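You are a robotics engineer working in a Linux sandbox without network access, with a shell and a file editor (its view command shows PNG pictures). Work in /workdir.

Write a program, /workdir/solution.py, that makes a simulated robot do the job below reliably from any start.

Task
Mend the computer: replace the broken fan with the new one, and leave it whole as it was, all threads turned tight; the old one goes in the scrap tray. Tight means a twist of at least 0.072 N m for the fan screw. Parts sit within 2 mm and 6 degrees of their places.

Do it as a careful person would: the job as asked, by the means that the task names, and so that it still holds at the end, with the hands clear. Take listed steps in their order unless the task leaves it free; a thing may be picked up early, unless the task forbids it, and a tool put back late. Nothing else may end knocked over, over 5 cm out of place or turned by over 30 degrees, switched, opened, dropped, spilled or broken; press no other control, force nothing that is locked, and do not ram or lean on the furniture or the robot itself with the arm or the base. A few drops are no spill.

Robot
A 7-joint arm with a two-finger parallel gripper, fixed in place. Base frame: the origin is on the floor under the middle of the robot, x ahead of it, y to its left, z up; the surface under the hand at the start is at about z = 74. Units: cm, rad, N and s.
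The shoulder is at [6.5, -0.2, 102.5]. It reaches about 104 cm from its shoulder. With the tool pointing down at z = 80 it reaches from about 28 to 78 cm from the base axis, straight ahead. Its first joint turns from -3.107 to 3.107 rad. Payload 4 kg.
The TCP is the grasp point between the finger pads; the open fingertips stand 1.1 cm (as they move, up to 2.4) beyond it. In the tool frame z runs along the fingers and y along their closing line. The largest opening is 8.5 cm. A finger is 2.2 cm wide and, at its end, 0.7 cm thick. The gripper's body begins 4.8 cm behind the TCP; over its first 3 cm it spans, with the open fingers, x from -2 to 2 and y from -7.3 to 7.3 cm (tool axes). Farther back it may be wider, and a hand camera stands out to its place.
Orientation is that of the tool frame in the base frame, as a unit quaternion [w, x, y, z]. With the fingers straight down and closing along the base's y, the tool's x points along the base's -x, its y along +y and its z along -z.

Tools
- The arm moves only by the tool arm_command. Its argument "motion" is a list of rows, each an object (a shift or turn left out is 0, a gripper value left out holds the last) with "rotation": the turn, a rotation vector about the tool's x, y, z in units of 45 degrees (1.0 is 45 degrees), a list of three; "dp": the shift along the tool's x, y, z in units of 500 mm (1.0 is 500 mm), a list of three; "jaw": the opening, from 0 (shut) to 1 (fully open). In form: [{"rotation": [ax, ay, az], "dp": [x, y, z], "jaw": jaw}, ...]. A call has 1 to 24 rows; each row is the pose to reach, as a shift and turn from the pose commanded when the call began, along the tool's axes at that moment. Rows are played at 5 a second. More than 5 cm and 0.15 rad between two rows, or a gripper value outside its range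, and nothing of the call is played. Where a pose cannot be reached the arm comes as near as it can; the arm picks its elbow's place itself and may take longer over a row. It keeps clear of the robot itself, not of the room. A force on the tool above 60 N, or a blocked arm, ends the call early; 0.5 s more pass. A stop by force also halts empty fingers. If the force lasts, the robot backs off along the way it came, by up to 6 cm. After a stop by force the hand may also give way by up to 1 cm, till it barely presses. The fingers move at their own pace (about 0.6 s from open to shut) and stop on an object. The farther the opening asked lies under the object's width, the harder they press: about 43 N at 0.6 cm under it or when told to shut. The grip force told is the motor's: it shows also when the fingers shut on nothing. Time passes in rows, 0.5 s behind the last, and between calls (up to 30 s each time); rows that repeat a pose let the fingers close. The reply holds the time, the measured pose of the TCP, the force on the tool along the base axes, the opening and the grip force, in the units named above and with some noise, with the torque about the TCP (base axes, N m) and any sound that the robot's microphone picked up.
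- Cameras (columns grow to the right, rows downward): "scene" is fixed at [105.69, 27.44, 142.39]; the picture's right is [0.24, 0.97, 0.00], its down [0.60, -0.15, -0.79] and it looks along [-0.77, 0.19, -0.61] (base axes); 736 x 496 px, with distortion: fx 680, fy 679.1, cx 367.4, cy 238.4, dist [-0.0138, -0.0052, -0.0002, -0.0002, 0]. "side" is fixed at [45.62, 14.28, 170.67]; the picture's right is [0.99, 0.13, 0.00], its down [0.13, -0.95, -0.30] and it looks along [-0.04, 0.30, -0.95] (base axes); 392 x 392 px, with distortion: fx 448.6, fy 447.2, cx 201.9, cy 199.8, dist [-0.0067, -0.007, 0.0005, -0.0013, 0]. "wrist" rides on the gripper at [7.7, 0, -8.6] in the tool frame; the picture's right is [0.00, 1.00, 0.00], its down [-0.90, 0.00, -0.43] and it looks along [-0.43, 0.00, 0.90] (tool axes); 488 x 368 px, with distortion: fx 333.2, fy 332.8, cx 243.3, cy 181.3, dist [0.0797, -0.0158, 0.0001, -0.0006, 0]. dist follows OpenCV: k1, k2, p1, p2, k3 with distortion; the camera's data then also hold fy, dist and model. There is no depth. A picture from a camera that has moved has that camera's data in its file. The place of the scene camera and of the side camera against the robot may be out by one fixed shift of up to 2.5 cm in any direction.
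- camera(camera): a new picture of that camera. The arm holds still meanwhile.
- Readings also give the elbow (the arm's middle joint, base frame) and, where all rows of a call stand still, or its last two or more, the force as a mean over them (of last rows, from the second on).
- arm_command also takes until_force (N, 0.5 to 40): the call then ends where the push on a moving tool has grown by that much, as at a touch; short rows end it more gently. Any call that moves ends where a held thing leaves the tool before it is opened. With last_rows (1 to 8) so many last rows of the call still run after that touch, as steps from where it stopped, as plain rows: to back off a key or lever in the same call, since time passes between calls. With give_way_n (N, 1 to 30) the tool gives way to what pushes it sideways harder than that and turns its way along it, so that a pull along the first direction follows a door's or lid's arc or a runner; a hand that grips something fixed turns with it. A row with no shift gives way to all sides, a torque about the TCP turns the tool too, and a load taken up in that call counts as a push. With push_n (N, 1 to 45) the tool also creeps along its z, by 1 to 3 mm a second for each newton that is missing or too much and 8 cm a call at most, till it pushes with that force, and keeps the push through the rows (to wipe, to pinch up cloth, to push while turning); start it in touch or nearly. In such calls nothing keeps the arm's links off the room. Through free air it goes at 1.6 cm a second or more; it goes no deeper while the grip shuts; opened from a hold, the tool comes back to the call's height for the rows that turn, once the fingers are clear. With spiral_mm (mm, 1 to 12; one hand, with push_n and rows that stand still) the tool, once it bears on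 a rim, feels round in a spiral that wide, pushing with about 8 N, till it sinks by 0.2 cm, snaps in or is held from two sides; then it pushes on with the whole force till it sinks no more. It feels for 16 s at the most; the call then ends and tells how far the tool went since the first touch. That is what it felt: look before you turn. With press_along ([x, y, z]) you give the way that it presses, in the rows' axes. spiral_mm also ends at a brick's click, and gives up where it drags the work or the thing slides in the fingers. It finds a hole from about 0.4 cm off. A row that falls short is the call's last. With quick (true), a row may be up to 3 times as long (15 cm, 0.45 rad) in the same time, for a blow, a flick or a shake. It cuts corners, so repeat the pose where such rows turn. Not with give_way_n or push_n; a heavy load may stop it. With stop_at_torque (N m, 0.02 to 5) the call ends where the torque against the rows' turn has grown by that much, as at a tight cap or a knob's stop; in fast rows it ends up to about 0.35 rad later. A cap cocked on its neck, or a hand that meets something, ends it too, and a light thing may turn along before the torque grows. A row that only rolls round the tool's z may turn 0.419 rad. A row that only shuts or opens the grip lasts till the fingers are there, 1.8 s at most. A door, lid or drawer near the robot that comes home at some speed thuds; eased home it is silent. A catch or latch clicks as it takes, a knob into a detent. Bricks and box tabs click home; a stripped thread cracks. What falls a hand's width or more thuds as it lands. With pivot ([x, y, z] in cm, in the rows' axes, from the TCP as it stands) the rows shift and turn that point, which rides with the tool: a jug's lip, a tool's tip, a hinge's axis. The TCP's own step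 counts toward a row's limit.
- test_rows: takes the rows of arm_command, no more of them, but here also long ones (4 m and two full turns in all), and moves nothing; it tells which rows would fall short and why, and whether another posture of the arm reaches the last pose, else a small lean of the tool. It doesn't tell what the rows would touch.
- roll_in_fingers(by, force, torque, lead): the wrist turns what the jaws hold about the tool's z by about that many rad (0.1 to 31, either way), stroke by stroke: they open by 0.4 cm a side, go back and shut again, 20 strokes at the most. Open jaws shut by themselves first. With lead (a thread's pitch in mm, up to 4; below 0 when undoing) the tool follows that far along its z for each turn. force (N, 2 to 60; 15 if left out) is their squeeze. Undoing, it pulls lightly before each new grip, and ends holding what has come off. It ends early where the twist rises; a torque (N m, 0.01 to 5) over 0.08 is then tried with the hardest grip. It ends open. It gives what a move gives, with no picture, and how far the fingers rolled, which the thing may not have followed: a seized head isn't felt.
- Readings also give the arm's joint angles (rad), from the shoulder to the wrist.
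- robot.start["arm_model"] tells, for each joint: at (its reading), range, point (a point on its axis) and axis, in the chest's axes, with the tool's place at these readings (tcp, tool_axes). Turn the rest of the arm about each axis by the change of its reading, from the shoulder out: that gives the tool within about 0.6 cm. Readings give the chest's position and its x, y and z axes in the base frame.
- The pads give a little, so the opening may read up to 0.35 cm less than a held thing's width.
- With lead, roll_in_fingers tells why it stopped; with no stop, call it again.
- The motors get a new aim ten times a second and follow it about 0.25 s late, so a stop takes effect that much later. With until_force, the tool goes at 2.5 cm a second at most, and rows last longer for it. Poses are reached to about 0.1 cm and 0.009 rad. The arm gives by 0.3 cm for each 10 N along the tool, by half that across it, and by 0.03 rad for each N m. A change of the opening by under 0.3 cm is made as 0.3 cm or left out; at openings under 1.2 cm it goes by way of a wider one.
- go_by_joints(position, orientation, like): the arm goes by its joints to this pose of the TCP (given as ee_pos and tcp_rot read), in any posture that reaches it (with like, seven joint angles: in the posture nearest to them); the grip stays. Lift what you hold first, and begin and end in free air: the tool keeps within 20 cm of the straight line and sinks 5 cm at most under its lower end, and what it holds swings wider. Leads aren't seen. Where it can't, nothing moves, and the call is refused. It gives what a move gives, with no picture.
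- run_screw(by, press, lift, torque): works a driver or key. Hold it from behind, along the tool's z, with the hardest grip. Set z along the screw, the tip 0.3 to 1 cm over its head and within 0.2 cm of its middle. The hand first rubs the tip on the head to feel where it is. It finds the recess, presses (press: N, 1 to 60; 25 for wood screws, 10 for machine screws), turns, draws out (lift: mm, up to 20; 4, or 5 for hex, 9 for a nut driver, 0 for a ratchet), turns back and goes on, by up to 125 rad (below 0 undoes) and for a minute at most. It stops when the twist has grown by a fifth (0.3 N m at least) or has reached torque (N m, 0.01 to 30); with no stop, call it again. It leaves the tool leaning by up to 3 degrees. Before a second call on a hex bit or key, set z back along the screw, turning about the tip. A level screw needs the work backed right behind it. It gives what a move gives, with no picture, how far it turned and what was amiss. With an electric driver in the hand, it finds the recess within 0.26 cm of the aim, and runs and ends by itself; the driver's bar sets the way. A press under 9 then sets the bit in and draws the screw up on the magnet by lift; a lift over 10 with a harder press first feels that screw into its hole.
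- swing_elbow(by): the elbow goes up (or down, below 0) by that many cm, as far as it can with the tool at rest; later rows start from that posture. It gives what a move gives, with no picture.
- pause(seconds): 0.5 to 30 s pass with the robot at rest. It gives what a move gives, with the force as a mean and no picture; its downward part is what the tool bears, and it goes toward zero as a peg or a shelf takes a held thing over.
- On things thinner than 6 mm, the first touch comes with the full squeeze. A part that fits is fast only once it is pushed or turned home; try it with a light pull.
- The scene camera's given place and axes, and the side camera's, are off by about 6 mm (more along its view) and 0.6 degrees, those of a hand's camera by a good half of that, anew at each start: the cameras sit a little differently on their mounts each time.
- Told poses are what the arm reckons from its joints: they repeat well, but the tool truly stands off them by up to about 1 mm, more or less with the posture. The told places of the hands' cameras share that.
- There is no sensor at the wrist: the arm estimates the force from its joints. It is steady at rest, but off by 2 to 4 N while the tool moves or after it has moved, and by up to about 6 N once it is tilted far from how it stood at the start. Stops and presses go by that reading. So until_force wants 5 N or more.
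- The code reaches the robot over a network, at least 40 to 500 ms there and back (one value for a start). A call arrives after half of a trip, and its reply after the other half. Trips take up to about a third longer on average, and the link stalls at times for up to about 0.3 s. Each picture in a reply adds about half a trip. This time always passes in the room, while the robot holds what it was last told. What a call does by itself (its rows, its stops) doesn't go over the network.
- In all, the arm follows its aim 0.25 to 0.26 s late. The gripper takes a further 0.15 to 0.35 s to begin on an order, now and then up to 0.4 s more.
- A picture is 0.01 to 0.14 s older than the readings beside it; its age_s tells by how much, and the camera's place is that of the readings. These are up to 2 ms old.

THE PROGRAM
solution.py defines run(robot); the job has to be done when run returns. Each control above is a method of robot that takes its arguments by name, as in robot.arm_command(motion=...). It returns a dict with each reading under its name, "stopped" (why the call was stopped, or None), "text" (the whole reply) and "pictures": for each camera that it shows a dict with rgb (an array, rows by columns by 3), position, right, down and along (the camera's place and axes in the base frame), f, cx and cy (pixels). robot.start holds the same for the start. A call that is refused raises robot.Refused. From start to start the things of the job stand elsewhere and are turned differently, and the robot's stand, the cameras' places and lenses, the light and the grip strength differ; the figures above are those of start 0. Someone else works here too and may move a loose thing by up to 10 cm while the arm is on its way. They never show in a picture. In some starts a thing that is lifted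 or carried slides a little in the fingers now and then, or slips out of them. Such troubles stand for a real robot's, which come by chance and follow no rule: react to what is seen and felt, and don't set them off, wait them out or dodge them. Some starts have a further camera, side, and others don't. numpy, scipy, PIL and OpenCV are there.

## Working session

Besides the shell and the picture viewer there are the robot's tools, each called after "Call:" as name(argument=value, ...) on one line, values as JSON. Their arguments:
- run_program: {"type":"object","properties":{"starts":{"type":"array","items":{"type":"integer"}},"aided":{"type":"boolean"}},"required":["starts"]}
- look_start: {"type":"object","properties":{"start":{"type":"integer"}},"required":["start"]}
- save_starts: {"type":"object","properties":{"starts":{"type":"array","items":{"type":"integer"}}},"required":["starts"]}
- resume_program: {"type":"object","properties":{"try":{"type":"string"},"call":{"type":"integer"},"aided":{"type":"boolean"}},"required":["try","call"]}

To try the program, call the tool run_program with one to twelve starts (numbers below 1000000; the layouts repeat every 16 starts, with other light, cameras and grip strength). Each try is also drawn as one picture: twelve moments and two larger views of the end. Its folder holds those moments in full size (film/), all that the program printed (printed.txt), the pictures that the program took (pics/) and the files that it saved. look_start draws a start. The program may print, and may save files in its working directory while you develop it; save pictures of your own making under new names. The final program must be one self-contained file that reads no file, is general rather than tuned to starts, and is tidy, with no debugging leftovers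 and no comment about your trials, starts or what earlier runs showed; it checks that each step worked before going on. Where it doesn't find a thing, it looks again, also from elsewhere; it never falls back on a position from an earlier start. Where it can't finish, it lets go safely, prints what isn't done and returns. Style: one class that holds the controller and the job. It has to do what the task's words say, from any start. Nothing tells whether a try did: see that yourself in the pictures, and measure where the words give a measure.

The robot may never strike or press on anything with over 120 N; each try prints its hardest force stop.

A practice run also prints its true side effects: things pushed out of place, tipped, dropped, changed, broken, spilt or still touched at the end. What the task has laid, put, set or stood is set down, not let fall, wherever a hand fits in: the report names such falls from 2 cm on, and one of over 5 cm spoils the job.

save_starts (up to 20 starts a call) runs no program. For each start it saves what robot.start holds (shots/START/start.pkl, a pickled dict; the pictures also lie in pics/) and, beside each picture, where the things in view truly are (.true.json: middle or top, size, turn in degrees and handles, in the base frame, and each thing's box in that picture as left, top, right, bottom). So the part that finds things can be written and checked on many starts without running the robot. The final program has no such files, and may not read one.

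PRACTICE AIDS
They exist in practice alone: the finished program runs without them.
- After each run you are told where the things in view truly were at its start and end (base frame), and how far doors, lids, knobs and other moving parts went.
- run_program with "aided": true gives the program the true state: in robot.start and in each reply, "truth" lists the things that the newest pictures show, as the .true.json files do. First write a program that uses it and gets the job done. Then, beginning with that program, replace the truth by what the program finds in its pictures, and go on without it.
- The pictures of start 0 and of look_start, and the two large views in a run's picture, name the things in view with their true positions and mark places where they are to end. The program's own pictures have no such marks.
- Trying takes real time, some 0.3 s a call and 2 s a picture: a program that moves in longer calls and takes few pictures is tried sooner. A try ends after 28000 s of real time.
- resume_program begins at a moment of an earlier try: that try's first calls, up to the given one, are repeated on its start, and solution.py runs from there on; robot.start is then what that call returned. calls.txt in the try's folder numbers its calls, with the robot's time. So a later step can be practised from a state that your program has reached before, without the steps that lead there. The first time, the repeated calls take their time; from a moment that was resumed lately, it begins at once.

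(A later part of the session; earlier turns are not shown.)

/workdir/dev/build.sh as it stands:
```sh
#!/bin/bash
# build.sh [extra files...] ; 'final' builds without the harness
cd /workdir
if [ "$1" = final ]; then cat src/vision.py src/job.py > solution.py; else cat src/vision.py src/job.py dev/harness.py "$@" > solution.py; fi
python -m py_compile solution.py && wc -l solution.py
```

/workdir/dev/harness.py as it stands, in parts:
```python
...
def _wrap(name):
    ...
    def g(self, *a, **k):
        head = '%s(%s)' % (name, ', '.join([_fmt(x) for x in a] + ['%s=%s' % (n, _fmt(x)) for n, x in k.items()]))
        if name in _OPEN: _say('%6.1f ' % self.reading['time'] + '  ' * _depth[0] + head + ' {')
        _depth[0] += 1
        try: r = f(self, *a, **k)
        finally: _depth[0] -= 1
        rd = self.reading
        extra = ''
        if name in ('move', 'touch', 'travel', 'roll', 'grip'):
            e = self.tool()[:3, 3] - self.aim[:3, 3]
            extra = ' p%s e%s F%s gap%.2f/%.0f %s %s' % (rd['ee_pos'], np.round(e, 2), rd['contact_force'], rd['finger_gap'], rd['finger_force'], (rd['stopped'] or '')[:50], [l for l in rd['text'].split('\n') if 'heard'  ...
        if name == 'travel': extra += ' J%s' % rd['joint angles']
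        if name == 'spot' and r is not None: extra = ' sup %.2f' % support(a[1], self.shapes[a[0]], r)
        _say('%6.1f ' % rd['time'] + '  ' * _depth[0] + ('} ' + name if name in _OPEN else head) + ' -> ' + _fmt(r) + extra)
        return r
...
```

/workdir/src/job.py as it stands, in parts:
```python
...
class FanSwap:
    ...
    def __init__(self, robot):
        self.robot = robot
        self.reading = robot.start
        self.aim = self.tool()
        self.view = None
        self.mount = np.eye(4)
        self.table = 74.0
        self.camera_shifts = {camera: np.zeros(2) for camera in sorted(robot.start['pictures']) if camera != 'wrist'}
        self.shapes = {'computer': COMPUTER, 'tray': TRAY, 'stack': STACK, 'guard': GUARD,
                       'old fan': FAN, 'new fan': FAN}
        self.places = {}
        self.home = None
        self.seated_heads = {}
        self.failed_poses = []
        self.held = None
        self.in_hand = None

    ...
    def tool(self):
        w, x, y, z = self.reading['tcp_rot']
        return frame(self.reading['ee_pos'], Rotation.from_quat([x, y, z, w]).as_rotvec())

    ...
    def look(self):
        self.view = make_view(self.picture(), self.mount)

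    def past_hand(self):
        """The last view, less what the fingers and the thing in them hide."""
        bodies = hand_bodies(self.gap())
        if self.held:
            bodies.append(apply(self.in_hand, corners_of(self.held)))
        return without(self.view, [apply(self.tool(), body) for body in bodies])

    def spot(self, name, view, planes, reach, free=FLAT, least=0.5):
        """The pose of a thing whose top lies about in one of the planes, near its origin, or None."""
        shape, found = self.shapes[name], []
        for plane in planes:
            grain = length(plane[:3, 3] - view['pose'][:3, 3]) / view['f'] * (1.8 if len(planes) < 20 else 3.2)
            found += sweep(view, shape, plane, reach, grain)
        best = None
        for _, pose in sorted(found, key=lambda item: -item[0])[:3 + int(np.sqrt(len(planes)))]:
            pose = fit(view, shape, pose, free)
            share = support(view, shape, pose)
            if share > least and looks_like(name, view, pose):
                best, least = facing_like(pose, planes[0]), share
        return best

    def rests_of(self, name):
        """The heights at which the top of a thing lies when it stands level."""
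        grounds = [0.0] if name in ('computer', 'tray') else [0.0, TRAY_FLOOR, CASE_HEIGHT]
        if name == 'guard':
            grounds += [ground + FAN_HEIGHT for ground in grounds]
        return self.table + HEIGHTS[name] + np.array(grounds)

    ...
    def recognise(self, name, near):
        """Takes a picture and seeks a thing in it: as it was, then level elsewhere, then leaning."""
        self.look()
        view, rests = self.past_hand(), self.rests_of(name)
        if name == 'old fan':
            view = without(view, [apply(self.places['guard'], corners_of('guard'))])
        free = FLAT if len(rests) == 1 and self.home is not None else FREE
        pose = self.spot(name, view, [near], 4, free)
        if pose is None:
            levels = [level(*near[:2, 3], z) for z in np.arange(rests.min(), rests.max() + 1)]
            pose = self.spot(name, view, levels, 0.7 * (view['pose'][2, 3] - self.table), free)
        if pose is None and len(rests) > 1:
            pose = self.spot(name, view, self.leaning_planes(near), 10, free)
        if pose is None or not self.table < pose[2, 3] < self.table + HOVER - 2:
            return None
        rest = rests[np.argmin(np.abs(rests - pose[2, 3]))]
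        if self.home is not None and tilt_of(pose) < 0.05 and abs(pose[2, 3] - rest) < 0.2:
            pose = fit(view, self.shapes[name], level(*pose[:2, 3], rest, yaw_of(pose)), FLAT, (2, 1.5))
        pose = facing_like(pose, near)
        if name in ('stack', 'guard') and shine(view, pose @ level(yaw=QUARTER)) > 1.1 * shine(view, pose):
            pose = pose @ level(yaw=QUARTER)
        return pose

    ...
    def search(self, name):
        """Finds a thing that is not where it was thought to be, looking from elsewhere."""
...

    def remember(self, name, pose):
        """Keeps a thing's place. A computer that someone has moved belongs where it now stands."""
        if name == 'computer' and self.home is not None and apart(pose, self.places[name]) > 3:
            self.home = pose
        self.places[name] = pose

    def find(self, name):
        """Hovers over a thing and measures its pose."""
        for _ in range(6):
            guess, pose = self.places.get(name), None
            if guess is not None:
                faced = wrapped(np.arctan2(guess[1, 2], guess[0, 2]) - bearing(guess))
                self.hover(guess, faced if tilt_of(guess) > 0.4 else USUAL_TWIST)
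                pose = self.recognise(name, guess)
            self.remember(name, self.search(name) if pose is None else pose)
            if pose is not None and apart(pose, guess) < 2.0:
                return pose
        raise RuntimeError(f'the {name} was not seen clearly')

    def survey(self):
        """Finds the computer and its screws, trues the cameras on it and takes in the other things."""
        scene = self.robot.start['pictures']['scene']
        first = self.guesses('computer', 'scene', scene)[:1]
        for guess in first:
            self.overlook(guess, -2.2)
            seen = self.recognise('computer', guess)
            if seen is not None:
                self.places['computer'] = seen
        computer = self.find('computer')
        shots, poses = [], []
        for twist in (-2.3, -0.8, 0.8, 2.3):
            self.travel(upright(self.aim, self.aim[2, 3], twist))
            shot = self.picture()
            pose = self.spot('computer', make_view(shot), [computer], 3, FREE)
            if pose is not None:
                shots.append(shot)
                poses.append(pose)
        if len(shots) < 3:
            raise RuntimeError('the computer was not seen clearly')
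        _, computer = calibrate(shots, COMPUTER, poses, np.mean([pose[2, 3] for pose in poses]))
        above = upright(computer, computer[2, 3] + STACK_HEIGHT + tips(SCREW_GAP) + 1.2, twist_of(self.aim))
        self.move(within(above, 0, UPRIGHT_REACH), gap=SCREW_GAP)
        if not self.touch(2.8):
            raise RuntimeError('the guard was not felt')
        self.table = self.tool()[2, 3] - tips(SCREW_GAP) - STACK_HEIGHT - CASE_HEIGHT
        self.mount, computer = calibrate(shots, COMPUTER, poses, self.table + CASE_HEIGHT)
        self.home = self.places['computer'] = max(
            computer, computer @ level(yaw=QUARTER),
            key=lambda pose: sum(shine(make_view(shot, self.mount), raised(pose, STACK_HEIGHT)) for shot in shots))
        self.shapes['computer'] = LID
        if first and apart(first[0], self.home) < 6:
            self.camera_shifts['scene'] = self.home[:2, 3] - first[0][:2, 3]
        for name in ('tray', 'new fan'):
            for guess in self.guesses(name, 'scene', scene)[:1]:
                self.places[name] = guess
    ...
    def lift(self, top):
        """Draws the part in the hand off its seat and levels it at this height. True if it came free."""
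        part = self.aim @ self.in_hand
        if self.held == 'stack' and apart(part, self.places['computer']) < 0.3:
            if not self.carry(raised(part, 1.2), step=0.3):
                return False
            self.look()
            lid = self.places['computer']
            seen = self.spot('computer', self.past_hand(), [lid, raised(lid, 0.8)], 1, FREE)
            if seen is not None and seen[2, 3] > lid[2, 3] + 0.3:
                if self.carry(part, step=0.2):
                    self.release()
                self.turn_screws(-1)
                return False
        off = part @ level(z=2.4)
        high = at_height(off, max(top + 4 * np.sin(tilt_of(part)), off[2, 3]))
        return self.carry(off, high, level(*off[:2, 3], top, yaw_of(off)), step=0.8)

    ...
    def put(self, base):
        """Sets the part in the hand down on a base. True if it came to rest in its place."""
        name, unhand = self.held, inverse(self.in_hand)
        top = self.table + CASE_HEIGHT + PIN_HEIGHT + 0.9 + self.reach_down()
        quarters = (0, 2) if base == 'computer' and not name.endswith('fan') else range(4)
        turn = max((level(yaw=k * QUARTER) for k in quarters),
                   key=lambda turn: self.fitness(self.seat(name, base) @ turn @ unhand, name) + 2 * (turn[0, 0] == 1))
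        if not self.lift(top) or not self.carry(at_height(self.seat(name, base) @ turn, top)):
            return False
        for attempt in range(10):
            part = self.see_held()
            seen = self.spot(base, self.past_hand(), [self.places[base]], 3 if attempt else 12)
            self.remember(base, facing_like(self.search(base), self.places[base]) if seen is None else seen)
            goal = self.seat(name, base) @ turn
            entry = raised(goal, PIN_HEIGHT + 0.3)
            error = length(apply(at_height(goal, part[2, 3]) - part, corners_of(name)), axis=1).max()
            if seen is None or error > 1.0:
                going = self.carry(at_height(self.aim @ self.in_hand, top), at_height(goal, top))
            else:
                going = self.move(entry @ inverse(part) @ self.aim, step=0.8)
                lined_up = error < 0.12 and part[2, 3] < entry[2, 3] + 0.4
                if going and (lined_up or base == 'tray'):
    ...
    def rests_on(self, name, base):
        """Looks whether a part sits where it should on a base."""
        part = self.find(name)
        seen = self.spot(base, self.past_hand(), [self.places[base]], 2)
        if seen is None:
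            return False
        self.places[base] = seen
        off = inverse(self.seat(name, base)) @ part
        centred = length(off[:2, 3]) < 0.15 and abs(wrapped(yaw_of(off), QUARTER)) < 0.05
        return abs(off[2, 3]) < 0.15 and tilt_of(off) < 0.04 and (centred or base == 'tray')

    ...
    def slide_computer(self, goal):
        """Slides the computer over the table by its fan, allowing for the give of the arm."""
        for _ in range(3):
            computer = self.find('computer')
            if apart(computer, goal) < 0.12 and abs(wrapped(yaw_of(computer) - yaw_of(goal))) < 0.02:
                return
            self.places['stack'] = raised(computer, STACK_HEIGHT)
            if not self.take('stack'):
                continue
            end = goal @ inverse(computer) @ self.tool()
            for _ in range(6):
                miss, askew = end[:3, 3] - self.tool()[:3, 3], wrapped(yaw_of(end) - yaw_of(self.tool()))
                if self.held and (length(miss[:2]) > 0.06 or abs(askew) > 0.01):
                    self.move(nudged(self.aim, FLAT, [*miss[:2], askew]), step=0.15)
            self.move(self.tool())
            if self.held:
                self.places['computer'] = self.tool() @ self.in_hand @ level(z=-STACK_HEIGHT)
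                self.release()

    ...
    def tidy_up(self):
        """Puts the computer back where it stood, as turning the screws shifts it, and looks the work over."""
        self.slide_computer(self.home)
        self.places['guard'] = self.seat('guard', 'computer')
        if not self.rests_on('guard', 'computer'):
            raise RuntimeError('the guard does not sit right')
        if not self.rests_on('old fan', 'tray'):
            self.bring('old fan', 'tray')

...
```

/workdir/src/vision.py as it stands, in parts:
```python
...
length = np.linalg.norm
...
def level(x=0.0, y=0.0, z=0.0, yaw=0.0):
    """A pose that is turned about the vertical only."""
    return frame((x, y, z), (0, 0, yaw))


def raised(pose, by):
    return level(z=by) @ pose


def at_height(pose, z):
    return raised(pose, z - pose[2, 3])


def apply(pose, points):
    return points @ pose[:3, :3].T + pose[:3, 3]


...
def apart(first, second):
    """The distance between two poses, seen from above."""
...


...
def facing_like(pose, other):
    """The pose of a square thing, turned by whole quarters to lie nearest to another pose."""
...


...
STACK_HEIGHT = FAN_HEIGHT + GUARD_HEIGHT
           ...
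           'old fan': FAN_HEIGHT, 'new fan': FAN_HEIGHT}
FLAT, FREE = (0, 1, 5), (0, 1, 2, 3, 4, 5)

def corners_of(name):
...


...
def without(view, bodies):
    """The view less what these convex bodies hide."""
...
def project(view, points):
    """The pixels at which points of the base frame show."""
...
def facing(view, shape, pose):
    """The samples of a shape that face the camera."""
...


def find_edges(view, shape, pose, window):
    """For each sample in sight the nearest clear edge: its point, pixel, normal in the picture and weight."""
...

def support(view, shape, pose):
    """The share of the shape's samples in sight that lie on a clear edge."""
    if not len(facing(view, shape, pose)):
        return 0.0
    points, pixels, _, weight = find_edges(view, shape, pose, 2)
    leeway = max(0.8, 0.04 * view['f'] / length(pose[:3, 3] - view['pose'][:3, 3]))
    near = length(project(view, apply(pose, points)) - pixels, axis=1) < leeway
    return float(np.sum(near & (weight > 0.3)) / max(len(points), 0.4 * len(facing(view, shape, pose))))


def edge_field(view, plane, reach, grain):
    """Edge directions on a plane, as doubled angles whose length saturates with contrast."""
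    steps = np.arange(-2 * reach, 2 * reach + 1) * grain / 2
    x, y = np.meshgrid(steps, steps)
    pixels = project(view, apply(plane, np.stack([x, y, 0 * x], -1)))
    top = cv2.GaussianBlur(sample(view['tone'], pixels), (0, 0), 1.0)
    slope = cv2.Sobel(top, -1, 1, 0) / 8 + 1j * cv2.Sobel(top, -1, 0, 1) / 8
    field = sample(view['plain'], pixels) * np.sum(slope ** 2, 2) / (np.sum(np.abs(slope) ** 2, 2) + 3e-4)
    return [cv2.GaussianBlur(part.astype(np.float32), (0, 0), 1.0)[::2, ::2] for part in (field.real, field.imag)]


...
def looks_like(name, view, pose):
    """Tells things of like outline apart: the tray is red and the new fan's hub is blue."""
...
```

```bash
cd /workdir && python - <<'EOF'
def sub(t,a,b):
    assert t.count(a)==1,(a,t.count(a)); return t.replace(a,b)
v=open('src/vision.py').read()
a=v.index('def support('); b=v.index('def edge_field(')
v=v[:a]+'''def support(view, shape, pose):
    """How many of the shape's samples lie on a clear edge, and their share of those in sight."""
    points, pixels, _, weight = find_edges(view, shape, pose, 2)
    leeway = max(0.8, 0.04 * view['f'] / length(pose[:3, 3] - view['pose'][:3, 3]))
    near = length(project(view, apply(pose, points)) - pixels, axis=1) < leeway
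    count = int(np.sum(near & (weight > 0.3)))
    return count, count / max(len(points), 0.4 * len(facing(view, shape, pose)))


'''+v[b:]
open('src/vision.py','w').write(v)
j=open('src/job.py').read()
j=sub(j,'''        best = None
        for _, pose in sorted''','''        best, most = None, 0
        for _, pose in sorted''')
j=sub(j,'''            share = support(view, shape, pose)
            if share > least and looks_like(name, view, pose):
                best, least = facing_like(pose, planes[0]), share
        return best
''','''            count, share = support(view, shape, pose)
            if share > least and count > most and looks_like(name, view, pose):
                best, most = facing_like(pose, planes[0]), count
        return best

    def spot_base(self, base, near):
        """The pose of the computer or the tray in the last view, or None. Their outlines may be faint."""
        return self.spot(base, self.past_hand(), [near], 12, least=0.35)
''')
j=sub(j,'''        self.look()
        view, rests = self.past_hand(), self.rests_of(name)
        if name == 'old fan':
            view = without(view, [apply(self.places['guard'], corners_of('guard'))])
        free = FLAT if len(rests) == 1 and self.home is not None else FREE
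        pose = self.spot(name, view, [near], 4, free)
''','''        self.look()
        view, rests = self.past_hand(), self.rests_of(name)
        if name == 'old fan':
            view = without(view, [apply(self.places['guard'], corners_of('guard'))])
        free = FLAT if name in BASES and self.home is not None else FREE
        pose = self.spot_base(name, at_height(near, rests[0])) if free == FLAT else self.spot(name, view, [near], 4, FREE)
''')
j=sub(j,"if pose is None and len(rests) > 1:","if pose is None and name not in BASES:")
j=sub(j,"grounds = [0.0] if name in ('computer', 'tray') else","grounds = [0.0] if name in BASES else")
j=sub(j,"pose = self.spot_base(name, at_height(near, rests[0])) if free == FLAT","pose = self.spot_base(name, near) if free == FLAT")
j=sub(j,'''        return self.spot(base, self.past_hand(), [near], 12, least=0.35)''','''        return self.spot(base, self.past_hand(), [at_height(near, self.rests_of(base)[0])], 12, least=0.35)''')
a=j.index('    def remember(self'); b=j.index('    def find(self, name):')
j=j[:a]+j[b:]
j=sub(j,"self.remember(name, self.search(name) if pose is None else pose)","self.places[name] = self.search(name) if pose is None else pose")
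j=sub(j,'''        raise RuntimeError(f'the {name} was not seen clearly')

    def survey''','''        raise RuntimeError(f'the {name} was not seen clearly')

    def find_computer(self):
        """Measures the computer's pose. If someone else has moved it, it belongs where it now stands."""
        computer = self.find('computer')
        if apart(computer, self.left_at) > 3:
            self.home = computer
        self.left_at = computer
        return computer

    def survey''')
j=sub(j,"        self.home = None\n","        self.home = self.left_at = None\n")
j=sub(j,"        self.home = self.places['computer'] = max(","        self.home = self.left_at = self.places['computer'] = max(")
j=sub(j,'''        computer = self.find('computer')
        far =''','''        computer = self.find_computer()
        far =''')
j=sub(j,'''            seen = self.spot(base, self.past_hand(), [self.places[base]], 3 if attempt else 12)
            self.remember(base, facing_like(self.search(base), self.places[base]) if seen is None else seen)
''','''            seen = self.spot_base(base, self.places[base])
            self.places[base] = facing_like(self.search(base), self.places[base]) if seen is None else seen
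''')
j=sub(j,"        for attempt in range(10):\n            part","        for _ in range(10):\n            part")
j=sub(j,"seen = self.spot(base, self.past_hand(), [self.places[base]], 2)","seen = self.spot_base(base, self.places[base])")
j=sub(j,"[lid, raised(lid, 0.8)], 1, FREE)","[lid, raised(lid, 0.8)], 1, FREE, least=0.75)")
j=sub(j,'''                self.places['computer'] = self.tool() @ self.in_hand @ level(z=-STACK_HEIGHT)''','''                self.left_at = self.places['computer'] = self.tool() @ self.in_hand @ level(z=-STACK_HEIGHT)''')
j=sub(j,'''        self.slide_computer(self.home)
''','''        self.find_computer()
        self.slide_computer(self.home)
''')
open('src/job.py','w').write(j)
v=open('src/vision.py').read()
v=sub(v,"FLAT, FREE = (0, 1, 5)","BASES = ('computer', 'tray')\nFLAT, FREE = (0, 1, 5)")
open('src/vision.py','w').write(v)
h=open('dev/harness.py').read()
h=sub(h,"extra = ' sup %.2f' % support(a[1], self.shapes[a[0]], r)","extra = ' sup %.2f' % support(a[1], self.shapes[a[0]], r)[1]")
open('dev/harness.py','w').write(h)
EOF
sed -n '/    def recognise/,/    def guesses/p; /    def slide_computer/,/the job/p' src/job.py; dev/build.sh final; awk 'length>120{print FNR": "length}' solution.py
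```

```text
    def recognise(self, name, near):
        """Takes a picture and seeks a thing in it: as it was, then level elsewhere, then leaning."""
        self.look()
        view, rests = self.past_hand(), self.rests_of(name)
        if name == 'old fan':
            view = without(view, [apply(self.places['guard'], corners_of('guard'))])
        free = FLAT if name in BASES and self.home is not None else FREE
        pose = self.spot_base(name, near) if free == FLAT else self.spot(name, view, [near], 4, FREE)
        if pose is None:
            levels = [level(*near[:2, 3], z) for z in np.arange(rests.min(), rests.max() + 1)]
            pose = self.spot(name, view, levels, 0.7 * (view['pose'][2, 3] - self.table), free)
        if pose is None and name not in BASES:
            pose = self.spot(name, view, self.leaning_planes(near), 10, free)
        if pose is None or not self.table < pose[2, 3] < self.table + HOVER - 2:
            return None
        rest = rests[np.argmin(np.abs(rests - pose[2, 3]))]
        if self.home is not None and tilt_of(pose) < 0.05 and abs(pose[2, 3] - rest) < 0.2:
            pose = fit(view, self.shapes[name], level(*pose[:2, 3], rest, yaw_of(pose)), FLAT, (2, 1.5))
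        pose = facing_like(pose, near)
        if name in ('stack', 'guard') and shine(view, pose @ level(yaw=QUARTER)) > 1.1 * shine(view, pose):
            pose = pose @ level(yaw=QUARTER)
        return pose

    def guesses(self, name, camera, picture):
    def slide_computer(self, goal):
        """Slides the computer over the table by its fan, allowing for the give of the arm."""
        for _ in range(3):
            computer = self.find('computer')
            if apart(computer, goal) < 0.12 and abs(wrapped(yaw_of(computer) - yaw_of(goal))) < 0.02:
                return
            self.places['stack'] = raised(computer, STACK_HEIGHT)
            if not self.take('stack'):
                continue
            end = goal @ inverse(computer) @ self.tool()
            for _ in range(6):
                miss, askew = end[:3, 3] - self.tool()[:3, 3], wrapped(yaw_of(end) - yaw_of(self.tool()))
                if self.held and (length(miss[:2]) > 0.06 or abs(askew) > 0.01):
                    self.move(nudged(self.aim, FLAT, [*miss[:2], askew]), step=0.15)
            self.move(self.tool())
            if self.held:
                self.left_at = self.places['computer'] = self.tool() @ self.in_hand @ level(z=-STACK_HEIGHT)
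                self.release()

    # ------------------------------------------------------------ the job
947 solution.py
```

```bash
cd /workdir && ls && ls dev && wc -l solution.py src/*.py && cat dev/build.sh && cat solution.py | sed -n 1,420p
```

```text
__pycache__
dev
pics
runs
shots
solution.py
src
start0
tmp
base.py
brief.sh
build.sh
data.py
data2.py
drop1.py
e1.py
e10.py
e11.py
e12.py
e2.py
e3.py
e4.py
e5.py
e6.py
e7.py
e8.py
e9.py
final_050.py
harness.py
job_v1.py
job_v2.py
job_v3.py
moved.py
out.png
p.sh
p1.py
p2.py
r1.py
r2.py
r3.py
r4.py
r5.py
r6.py
sheet.py
slips.py
slips2.py
t1.py
t10.py
t11.py
t12.py
t13.py
t14.py
t2.py
t3.py
t4.py
t5.py
t6.py
t7.py
t8.py
t9.py
tortA.py
tortB.py
tortC.py
tortD.py
track.py
track2.py
vision_v1.py
vision_v3.py
vt.py
  947 solution.py
  639 src/job.py
  308 src/vision.py
 1894 total
#!/bin/bash
# build.sh [extra files...] ; 'final' builds without the harness
cd /workdir
if [ "$1" = final ]; then cat src/vision.py src/job.py > solution.py; else cat src/vision.py src/job.py dev/harness.py "$@" > solution.py; fi
python -m py_compile solution.py && wc -l solution.py
"""Replace the computer's broken fan with the new one.

The fingers undo both screws. The old fan goes into the scrap tray with the guard and the loose
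screws still on it, the new fan goes onto the pins, and the guard brings the screws back to be
turned tight. Things are found by laying their known edges over the pictures. Units: cm, rad, N.
"""
from itertools import product

import cv2
import numpy as np
from scipy.optimize import least_squares
from scipy.spatial.transform import Rotation

QUARTER = np.pi / 2
inverse = np.linalg.inv
length = np.linalg.norm


# ---------------------------------------------------------------- poses

def frame(place=(0, 0, 0), turn=(0, 0, 0)):
    """A 4 x 4 pose from a place and a rotation vector."""
    pose = np.eye(4)
    pose[:3, :3] = Rotation.from_rotvec(turn).as_matrix()
    pose[:3, 3] = place
    return pose


def level(x=0.0, y=0.0, z=0.0, yaw=0.0):
    """A pose that is turned about the vertical only."""
    return frame((x, y, z), (0, 0, yaw))


def raised(pose, by):
    return level(z=by) @ pose


def at_height(pose, z):
    return raised(pose, z - pose[2, 3])


def apply(pose, points):
    return points @ pose[:3, :3].T + pose[:3, 3]


def turn_of(pose):
    return Rotation.from_matrix(pose[:3, :3]).as_rotvec()


def yaw_of(pose):
    return float(np.arctan2(-pose[0, 1], pose[1, 1]))


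def tilt_of(pose):
    return float(np.arccos(min(1.0, abs(pose[2, 2]))))


def apart(first, second):
    """The distance between two poses, seen from above."""
    return float(length(first[:2, 3] - second[:2, 3]))


def wrapped(angle, period=2 * np.pi):
    return (angle + period / 2) % period - period / 2


def facing_like(pose, other):
    """The pose of a square thing, turned by whole quarters to lie nearest to another pose."""
    return pose @ level(yaw=QUARTER * round(yaw_of(inverse(pose) @ other) / QUARTER))


# ---------------------------------------------------------------- shapes
# A shape is a table of edge samples round the middle of a thing's top: x, y, z, the edge's
# normal nx, ny, whether the picture darkens along that normal (-1), brightens (1) or may do
# either (0), and whether the edge is a foot, which shows only from the side that it faces.

def circle(radius, z=0.0, at=(0, 0), brighter=0, count=None):
    angle = np.linspace(0, 2 * np.pi, count or int(12 + 18 * radius), endpoint=False) + 0.1
    normal = np.c_[np.cos(angle), np.sin(angle)]
    return np.c_[at + radius * normal, np.full(len(angle), z), normal, np.tile([brighter, 0], (len(angle), 1))]


def fourfold(side):
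    turns = [level(yaw=k * QUARTER)[:2, :2].T for k in range(4)]
    return np.vstack([np.c_[side[:, :2] @ turn, side[:, 2], side[:, 3:5] @ turn, side[:, 5:]] for turn in turns])


def square(half, z=0.0, foot=False, corner=0.2, count=22):
    return fourfold(np.array([[half, y, z, 1, 0, 0, foot] for y in np.linspace(corner - half, half - corner, count)]))


def lifted(shape, by):
    return shape + [0, 0, by, 0, 0, 0, 0]


def block(x, y, z):
    """All points of a grid."""
    return np.array(np.meshgrid(x, y, z), float).reshape(3, -1).T


WIDTH, HOLE = 6.0, 2.45
FAN_HEIGHT, GUARD_HEIGHT, CASE_HEIGHT, PIN_HEIGHT = 1.5, 0.8, 4.4, 2.1
STACK_HEIGHT = FAN_HEIGHT + GUARD_HEIGHT
TRAY_HEIGHT, TRAY_FLOOR = 2.2, 0.4
SHANK, HEAD_WIDTH, PITCH, THREAD_DEPTH = 2.7, 0.9, 0.08, 0.35

HOLES = fourfold(circle(0.285, at=(HOLE, HOLE), count=10))
RINGS = [circle(radius + 0.077 * side, -0.04, brighter=-side) for radius in (0.6, 1.1, 1.6, 2.1) for side in (-1, 1)]
CROSS = fourfold(np.array([[x, 0.077 * side, -0.12, 0, side, -1, 0]
                           for x in (0.35, 0.85, 1.35, 1.85, 2.3, 2.45, 2.6) for side in (-1, 1)]))
GUARD = np.vstack([square(3.0), square(3.0, -GUARD_HEIGHT, foot=True), circle(2.7), HOLES, CROSS] + RINGS)
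FAN = np.vstack([square(3.0), square(3.0, -FAN_HEIGHT, foot=True), circle(2.76), circle(1.21, -0.03), HOLES])
STACK = np.vstack([GUARD, square(3.0, -STACK_HEIGHT, foot=True)])
LID = square(6.5, count=50)
COMPUTER = np.vstack([LID, lifted(STACK, STACK_HEIGHT)])
TRAY = square(5.67, -0.13, corner=1.2, count=30)
HEIGHTS = {'computer': CASE_HEIGHT, 'tray': TRAY_HEIGHT, 'stack': STACK_HEIGHT, 'guard': GUARD_HEIGHT,
           'old fan': FAN_HEIGHT, 'new fan': FAN_HEIGHT}
BASES = ('computer', 'tray')
FLAT, FREE = (0, 1, 5), (0, 1, 2, 3, 4, 5)


def corners_of(name):
    return block([-WIDTH / 2, WIDTH / 2], [-WIDTH / 2, WIDTH / 2], [0, -HEIGHTS[name]])


# ---------------------------------------------------------------- pictures

def make_view(picture, mount=np.eye(4)):
    """A picture with compressed tones, its camera's corrected pose and a mask of what is in plain sight."""
    pose = frame(picture['position'])
    pose[:3, :3] = np.c_[picture['right'], picture['down'], picture['along']]
    tone = np.sqrt(picture['rgb'].astype(np.float32) / 255 + 0.01)
    plain = np.zeros(tone.shape[:2], np.uint8)
    plain[3:-3, 3:-3] = 1
    return dict(picture, tone=cv2.GaussianBlur(tone, (0, 0), 0.6), pose=pose @ mount, plain=plain)


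def without(view, bodies):
    """The view less what these convex bodies hide."""
    plain = view['plain'].copy()
    for corners in bodies:
        outline = cv2.convexHull(np.rint(np.clip(project(view, corners), -2000, 2000)).astype(np.int32))
        cv2.fillConvexPoly(plain, outline, 0)
        cv2.polylines(plain, [outline], True, 0, 7)
    return dict(view, plain=plain)


def project(view, points):
    """The pixels at which points of the base frame show."""
    local = apply(inverse(view['pose']), points)
    x, y = np.moveaxis(local[..., :2] / np.maximum(local[..., 2:], 1e-3), -1, 0)
    k1, k2, p1, p2, k3 = view.get('dist', np.zeros(5))
    r2 = np.minimum(x * x + y * y, 2.0)
    radial = 1 + r2 * (k1 + r2 * (k2 + r2 * k3))
    u = x * radial + 2 * p1 * x * y + p2 * (r2 + 2 * x * x)
    v = y * radial + 2 * p2 * x * y + p1 * (r2 + 2 * y * y)
    return np.stack([view['f'] * u + view['cx'], view.get('fy', view['f']) * v + view['cy']], -1)


def sample(image, pixels):
    pixels = np.clip(pixels, -10, 5000).astype(np.float32)
    return cv2.remap(image, pixels[..., 0], pixels[..., 1], cv2.INTER_LINEAR, borderMode=cv2.BORDER_REPLICATE)


def facing(view, shape, pose):
    """The samples of a shape that face the camera."""
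    sight = apply(inverse(pose), view['pose'][:3, 3]) - shape[:, :3]
    return shape[(shape[:, 6] == 0) | (np.sum(sight[:, :2] * shape[:, 3:5], 1) > 0.1 * length(sight, axis=1))]


def find_edges(view, shape, pose, window):
    """For each sample in sight the nearest clear edge: its point, pixel, normal in the picture and weight."""
    shape = facing(view, shape, pose)
    flat = np.zeros(len(shape))
    at = project(view, apply(pose, shape[:, :3]))
    out = project(view, apply(pose, shape[:, :3] + 0.02 * np.c_[shape[:, 3:5], flat])) - at
    along = project(view, apply(pose, shape[:, :3] + 0.02 * np.c_[-shape[:, 4], shape[:, 3], flat])) - at
    along /= length(along, axis=1, keepdims=True) + 1e-9
    normal = along[:, ::-1] * [1, -1]
    normal *= np.sign(np.sum(normal * out, 1))[:, None]
    steps = np.arange(-window - 1, window + 1.01, 0.5)
    line = at[:, None] + steps[:, None] * normal[:, None]
    profile = sum(sample(view['tone'], line + k * along[:, None]) for k in (-1, 0, 1)) / 3
    slope = profile[:, 2:] - profile[:, :-2]
    strength = np.where(shape[:, 5:6] == 0, np.sqrt(np.mean(slope ** 2, 2)), shape[:, 5:6] * slope.mean(2))
    before, middle, after, steps = strength[:, :-2], strength[:, 1:-1], strength[:, 2:], steps[2:-2]
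    clear = ((middle > before) & (middle >= after) & (middle > 0)) * middle / (np.abs(middle) + 0.02)
    best = np.arange(len(shape)), np.argmax(clear * np.exp(-0.5 * (steps / window) ** 2), 1)
    bend = np.minimum(before[best] - 2 * middle[best] + after[best], -1e-6)
    offset = steps[best[1]] + 0.25 * np.clip((before[best] - after[best]) / bend, -1, 1)
    seen = sample(view['plain'], at[None])[0] > 0
    return shape[seen, :3], (at + offset[:, None] * normal)[seen], normal[seen], clear[best][seen]


def misses(view, pose, edges):
    """By how many pixels a shape at this pose lies off the edges found, each by its weight."""
    points, pixels, normal, weight = edges
    return weight * np.sum((project(view, apply(pose, points)) - pixels) * normal, 1)


def nudged(pose, free, values):
    """The pose changed in some of x, y, z and the turns about them."""
    change = np.zeros(6)
    change[list(free)] = values
    moved = frame(change[:3] + pose[:3, 3], change[3:])
    moved[:3, :3] = moved[:3, :3] @ pose[:3, :3]
    return moved


def fit(view, shape, pose, free=FLAT, windows=(5, 3, 2, 1.5)):
    """The pose, near the given one, at which the shape lies on the picture's edges."""
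    for window in windows:
        edges = find_edges(view, shape, pose, window)
        if np.sum(edges[3] > 0) < 20:
            break
        found = least_squares(lambda values: misses(view, nudged(pose, free, values), edges), np.zeros(len(free)),
                              loss='cauchy', f_scale=window / 6, x_scale='jac', max_nfev=12)
        pose = nudged(pose, free, found.x)
    return pose


def support(view, shape, pose):
    """How many of the shape's samples lie on a clear edge, and their share of those in sight."""
    points, pixels, _, weight = find_edges(view, shape, pose, 2)
    leeway = max(0.8, 0.04 * view['f'] / length(pose[:3, 3] - view['pose'][:3, 3]))
    near = length(project(view, apply(pose, points)) - pixels, axis=1) < leeway
    count = int(np.sum(near & (weight > 0.3)))
    return count, count / max(len(points), 0.4 * len(facing(view, shape, pose)))


def edge_field(view, plane, reach, grain):
    """Edge directions on a plane, as doubled angles whose length saturates with contrast."""
    steps = np.arange(-2 * reach, 2 * reach + 1) * grain / 2
    x, y = np.meshgrid(steps, steps)
    pixels = project(view, apply(plane, np.stack([x, y, 0 * x], -1)))
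    top = cv2.GaussianBlur(sample(view['tone'], pixels), (0, 0), 1.0)
    slope = cv2.Sobel(top, -1, 1, 0) / 8 + 1j * cv2.Sobel(top, -1, 0, 1) / 8
    field = sample(view['plain'], pixels) * np.sum(slope ** 2, 2) / (np.sum(np.abs(slope) ** 2, 2) + 3e-4)
    return [cv2.GaussianBlur(part.astype(np.float32), (0, 0), 1.0)[::2, ::2] for part in (field.real, field.imag)]


def sweep(view, shape, plane, reach, grain, count=3):
    """The likeliest poses of a shape on a plane, within reach of the plane's origin, as (score, pose)."""
    shape = shape[shape[:, 6] == 0]
    half = int(length(shape[:, :2], axis=1).max() / grain) + 2
    heights = np.round(shape[:, 2] * 2)
    layers = [shape[heights == height] for height in np.unique(heights)]
    fields = [edge_field(view, plane @ level(z=layer[:, 2].mean()), int(reach / grain) + half, grain)
              for layer in layers]
    yaws = np.linspace(0, QUARTER, int(QUARTER * half / 1.6) + 1, endpoint=False)
    scores = np.zeros((len(yaws),) + (2 * int(reach / grain) + 1,) * 2, np.float32)
    for score, yaw in zip(scores, yaws):
        for layer, field in zip(layers, fields):
            spot = (layer[:, 0] + 1j * layer[:, 1]) * np.exp(1j * yaw) / grain
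            kernel = np.zeros((2 * half + 1,) * 2, np.complex64)
            np.add.at(kernel, (np.rint(spot.imag).astype(int) + half, np.rint(spot.real).astype(int) + half),
                      ((layer[:, 3] + 1j * layer[:, 4]) * np.exp(1j * yaw)) ** 2 / len(shape))
            for image, part in zip(field, (kernel.real, kernel.imag)):
                score += cv2.matchTemplate(image, np.ascontiguousarray(part), cv2.TM_CCORR)
    best, which = scores.max(0), scores.argmax(0)
    found = []
    for _ in range(count):
        row, column = np.unravel_index(np.argmax(best), best.shape)
        x, y = (np.array([column, row]) - len(best) // 2) * grain
        found.append((float(best[row, column]), plane @ level(x, y, 0, yaws[which[row, column]])))
        cv2.circle(best, (int(column), int(row)), int(1.5 / grain), -1.0, -1)
    return found


def colour(view, pose, points):
    """The mean red, green and blue at those of these points that are in sight."""
    pixels = project(view, apply(pose, points[:, :3]))[None]
    seen = sample(view['plain'], pixels)[0] > 0
    return np.mean(sample(view['rgb'], pixels)[0][seen], 0) + 1.0 if seen.any() else np.ones(3)


def looks_like(name, view, pose):
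    """Tells things of like outline apart: the tray is red and the new fan's hub is blue."""
    if name == 'tray':
        red, green, blue = colour(view, pose, square(5.4, corner=1.2))
        return red > 1.35 * max(green, blue)
    if name.endswith('fan'):
        red, _, blue = colour(view, pose, circle(0.7))
        return (blue > 1.3 * red) == (name == 'new fan')
    return True


def shine(view, guard):
    """How bright a guard is round the two holes on its diagonal; screws there make it brighter."""
    rims = [circle(radius, at=(side * HOLE, side * HOLE)) for radius in (0.38, 0.46) for side in (-1, 1)]
    return colour(view, guard, np.vstack(rims)).sum()


def calibrate(pictures, shape, poses, height):
    """The correction of the wrist camera's mount that makes pictures of one level shape agree."""
    views = [make_view(picture) for picture in pictures]
    edges = [find_edges(view, shape, pose, 1.5) for view, pose in zip(views, poses)]

    def errors(values):
        mount, pose = frame(values[:3], values[3:6]), level(values[6], values[7], height, values[8])
        found = [misses(dict(view, pose=view['pose'] @ mount), pose, seen) for view, seen in zip(views, edges)]
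        return np.concatenate(found + [[1e4 * values[3:6] @ views[0]['pose'][2, :3]]])

    values = np.r_[np.zeros(6), np.mean([pose[:2, 3] for pose in poses], 0), yaw_of(poses[0])]
    values = least_squares(errors, values, x_scale='jac').x
    values = least_squares(errors, values, x_scale='jac', loss='cauchy', f_scale=0.3).x
    return frame(values[:3], values[3:6]), level(values[6], values[7], height, values[8])


# ---------------------------------------------------------------- the hand

DOWN = frame(turn=(0, np.pi, 0))
FIRST_JOINT = np.array([6.0, 0.0])
FULL_GAP, PART_GAP, SCREW_GAP = 8.5, 7.4, 1.7
HOVER, OVERLOOK = 13.0, 30.0
UPRIGHT_REACH = 71.0
USUAL_TWIST = -1.9
CAMERA_BODY = block([5, 7.5, 10], [-4.5, -1.5, 1.5, 4.5], [-7.2])


def tips(gap):
    """How far the fingertips stand beyond the TCP at this opening."""
    return np.sqrt(5.715 ** 2 - (gap / 2 - 0.55) ** 2) - 3.28


def hand_bodies(gap):
    """Points on the fingers and their links, in the tool frame."""
    bodies = []
    for side in (-1, 1):
        across = side * (gap / 2 + np.array([0, 0.35, 0.7]))
        bodies.append(block(np.linspace(-1.1, 1.1, 5), across, np.linspace(tips(gap), -2, 4)))
        bodies.append(np.vstack([block([-1.3, 1.3], side * (gap / 2 + np.array([0, 1.4])), [-1.5]),
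                                 block([-2, 2], [side * gap / 2, side * 7.3], [-4.8])]))
    return bodies


def bearing(pose):
    """The direction of a pose from the first joint."""
    return float(np.arctan2(*(pose[:2, 3] - FIRST_JOINT)[::-1]))


def stretch(pose):
    """The distance of a pose from the first joint's axis."""
    return float(length(pose[:2, 3] - FIRST_JOINT))


def within(pose, near, far):
    """The pose, shifted along its bearing into this range of distances from the first joint."""
    return level(*(pose[:2, 3] - FIRST_JOINT) * (np.clip(stretch(pose), near, far) / stretch(pose) - 1)) @ pose


def twist_of(tool):
    """The last joint's angle at this pose of the tool, with the elbow up."""
    return wrapped(np.pi + yaw_of(tool) - bearing(tool))


def upright(pose, z, twist):
    """The tool pointing down over a pose, with its last joint at this angle."""
    return level(*pose[:2, 3], z, twist + bearing(pose) - np.pi) @ DOWN


def path(start, goal, step):
    """Poses along a straight line, turning the way that the last joint allows."""
    spin = twist_of(goal) + bearing(goal) - twist_of(start) - bearing(start)
    lean = turn_of(level(yaw=-spin) @ goal @ inverse(start))
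    shift = goal[:3, 3] - start[:3, 3]
    count = int(max(length(shift) / step, (abs(spin) + length(lean)) / 0.12)) + 1
    poses = []
    for share in np.arange(1, count + 1) / count:
        poses.append(level(yaw=spin * share) @ frame(turn=lean * share) @ start)
        poses[-1][:3, 3] = start[:3, 3] + shift * share
    return poses


class FanSwap:
    """Drives the robot through the job. A step that cannot be done raises RuntimeError."""

    def __init__(self, robot):
        self.robot = robot
        self.reading = robot.start
        self.aim = self.tool()
        self.view = None
        self.mount = np.eye(4)
        self.table = 74.0
        self.camera_shifts = {camera: np.zeros(2) for camera in sorted(robot.start['pictures']) if camera != 'wrist'}
        self.shapes = {'computer': COMPUTER, 'tray': TRAY, 'stack': STACK, 'guard': GUARD,
                       'old fan': FAN, 'new fan': FAN}
        self.places = {}
        self.home = self.left_at = None
        self.seated_heads = {}
        self.failed_poses = []
        self.held = None
        self.in_hand = None

    # ------------------------------------------------------------ moving

    def tool(self):
        w, x, y, z = self.reading['tcp_rot']
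        return frame(self.reading['ee_pos'], Rotation.from_quat([x, y, z, w]).as_rotvec())

    def gap(self):
        return self.reading['finger_gap']

    def note(self, reply, aim):
        """Takes in a reply. True if the call ran to its end and lost nothing."""
        self.reading = reply
        whole = not reply['stopped'] and 'out of reach' not in reply['text']
        self.aim = aim if whole else self.tool()
        if self.held and (abs(self.gap() - WIDTH) > 0.4 or 'left the tool' in reply['text']):
            print(f'The {self.held} slipped out of the fingers.')
            self.release()
            return False
        return whole

    def play(self, poses, gap=None, **options):
        """Sends poses of the tool, given in the base frame, as the rows of one call."""
        rows = []
        for pose in poses:
            step = inverse(self.aim) @ pose
```

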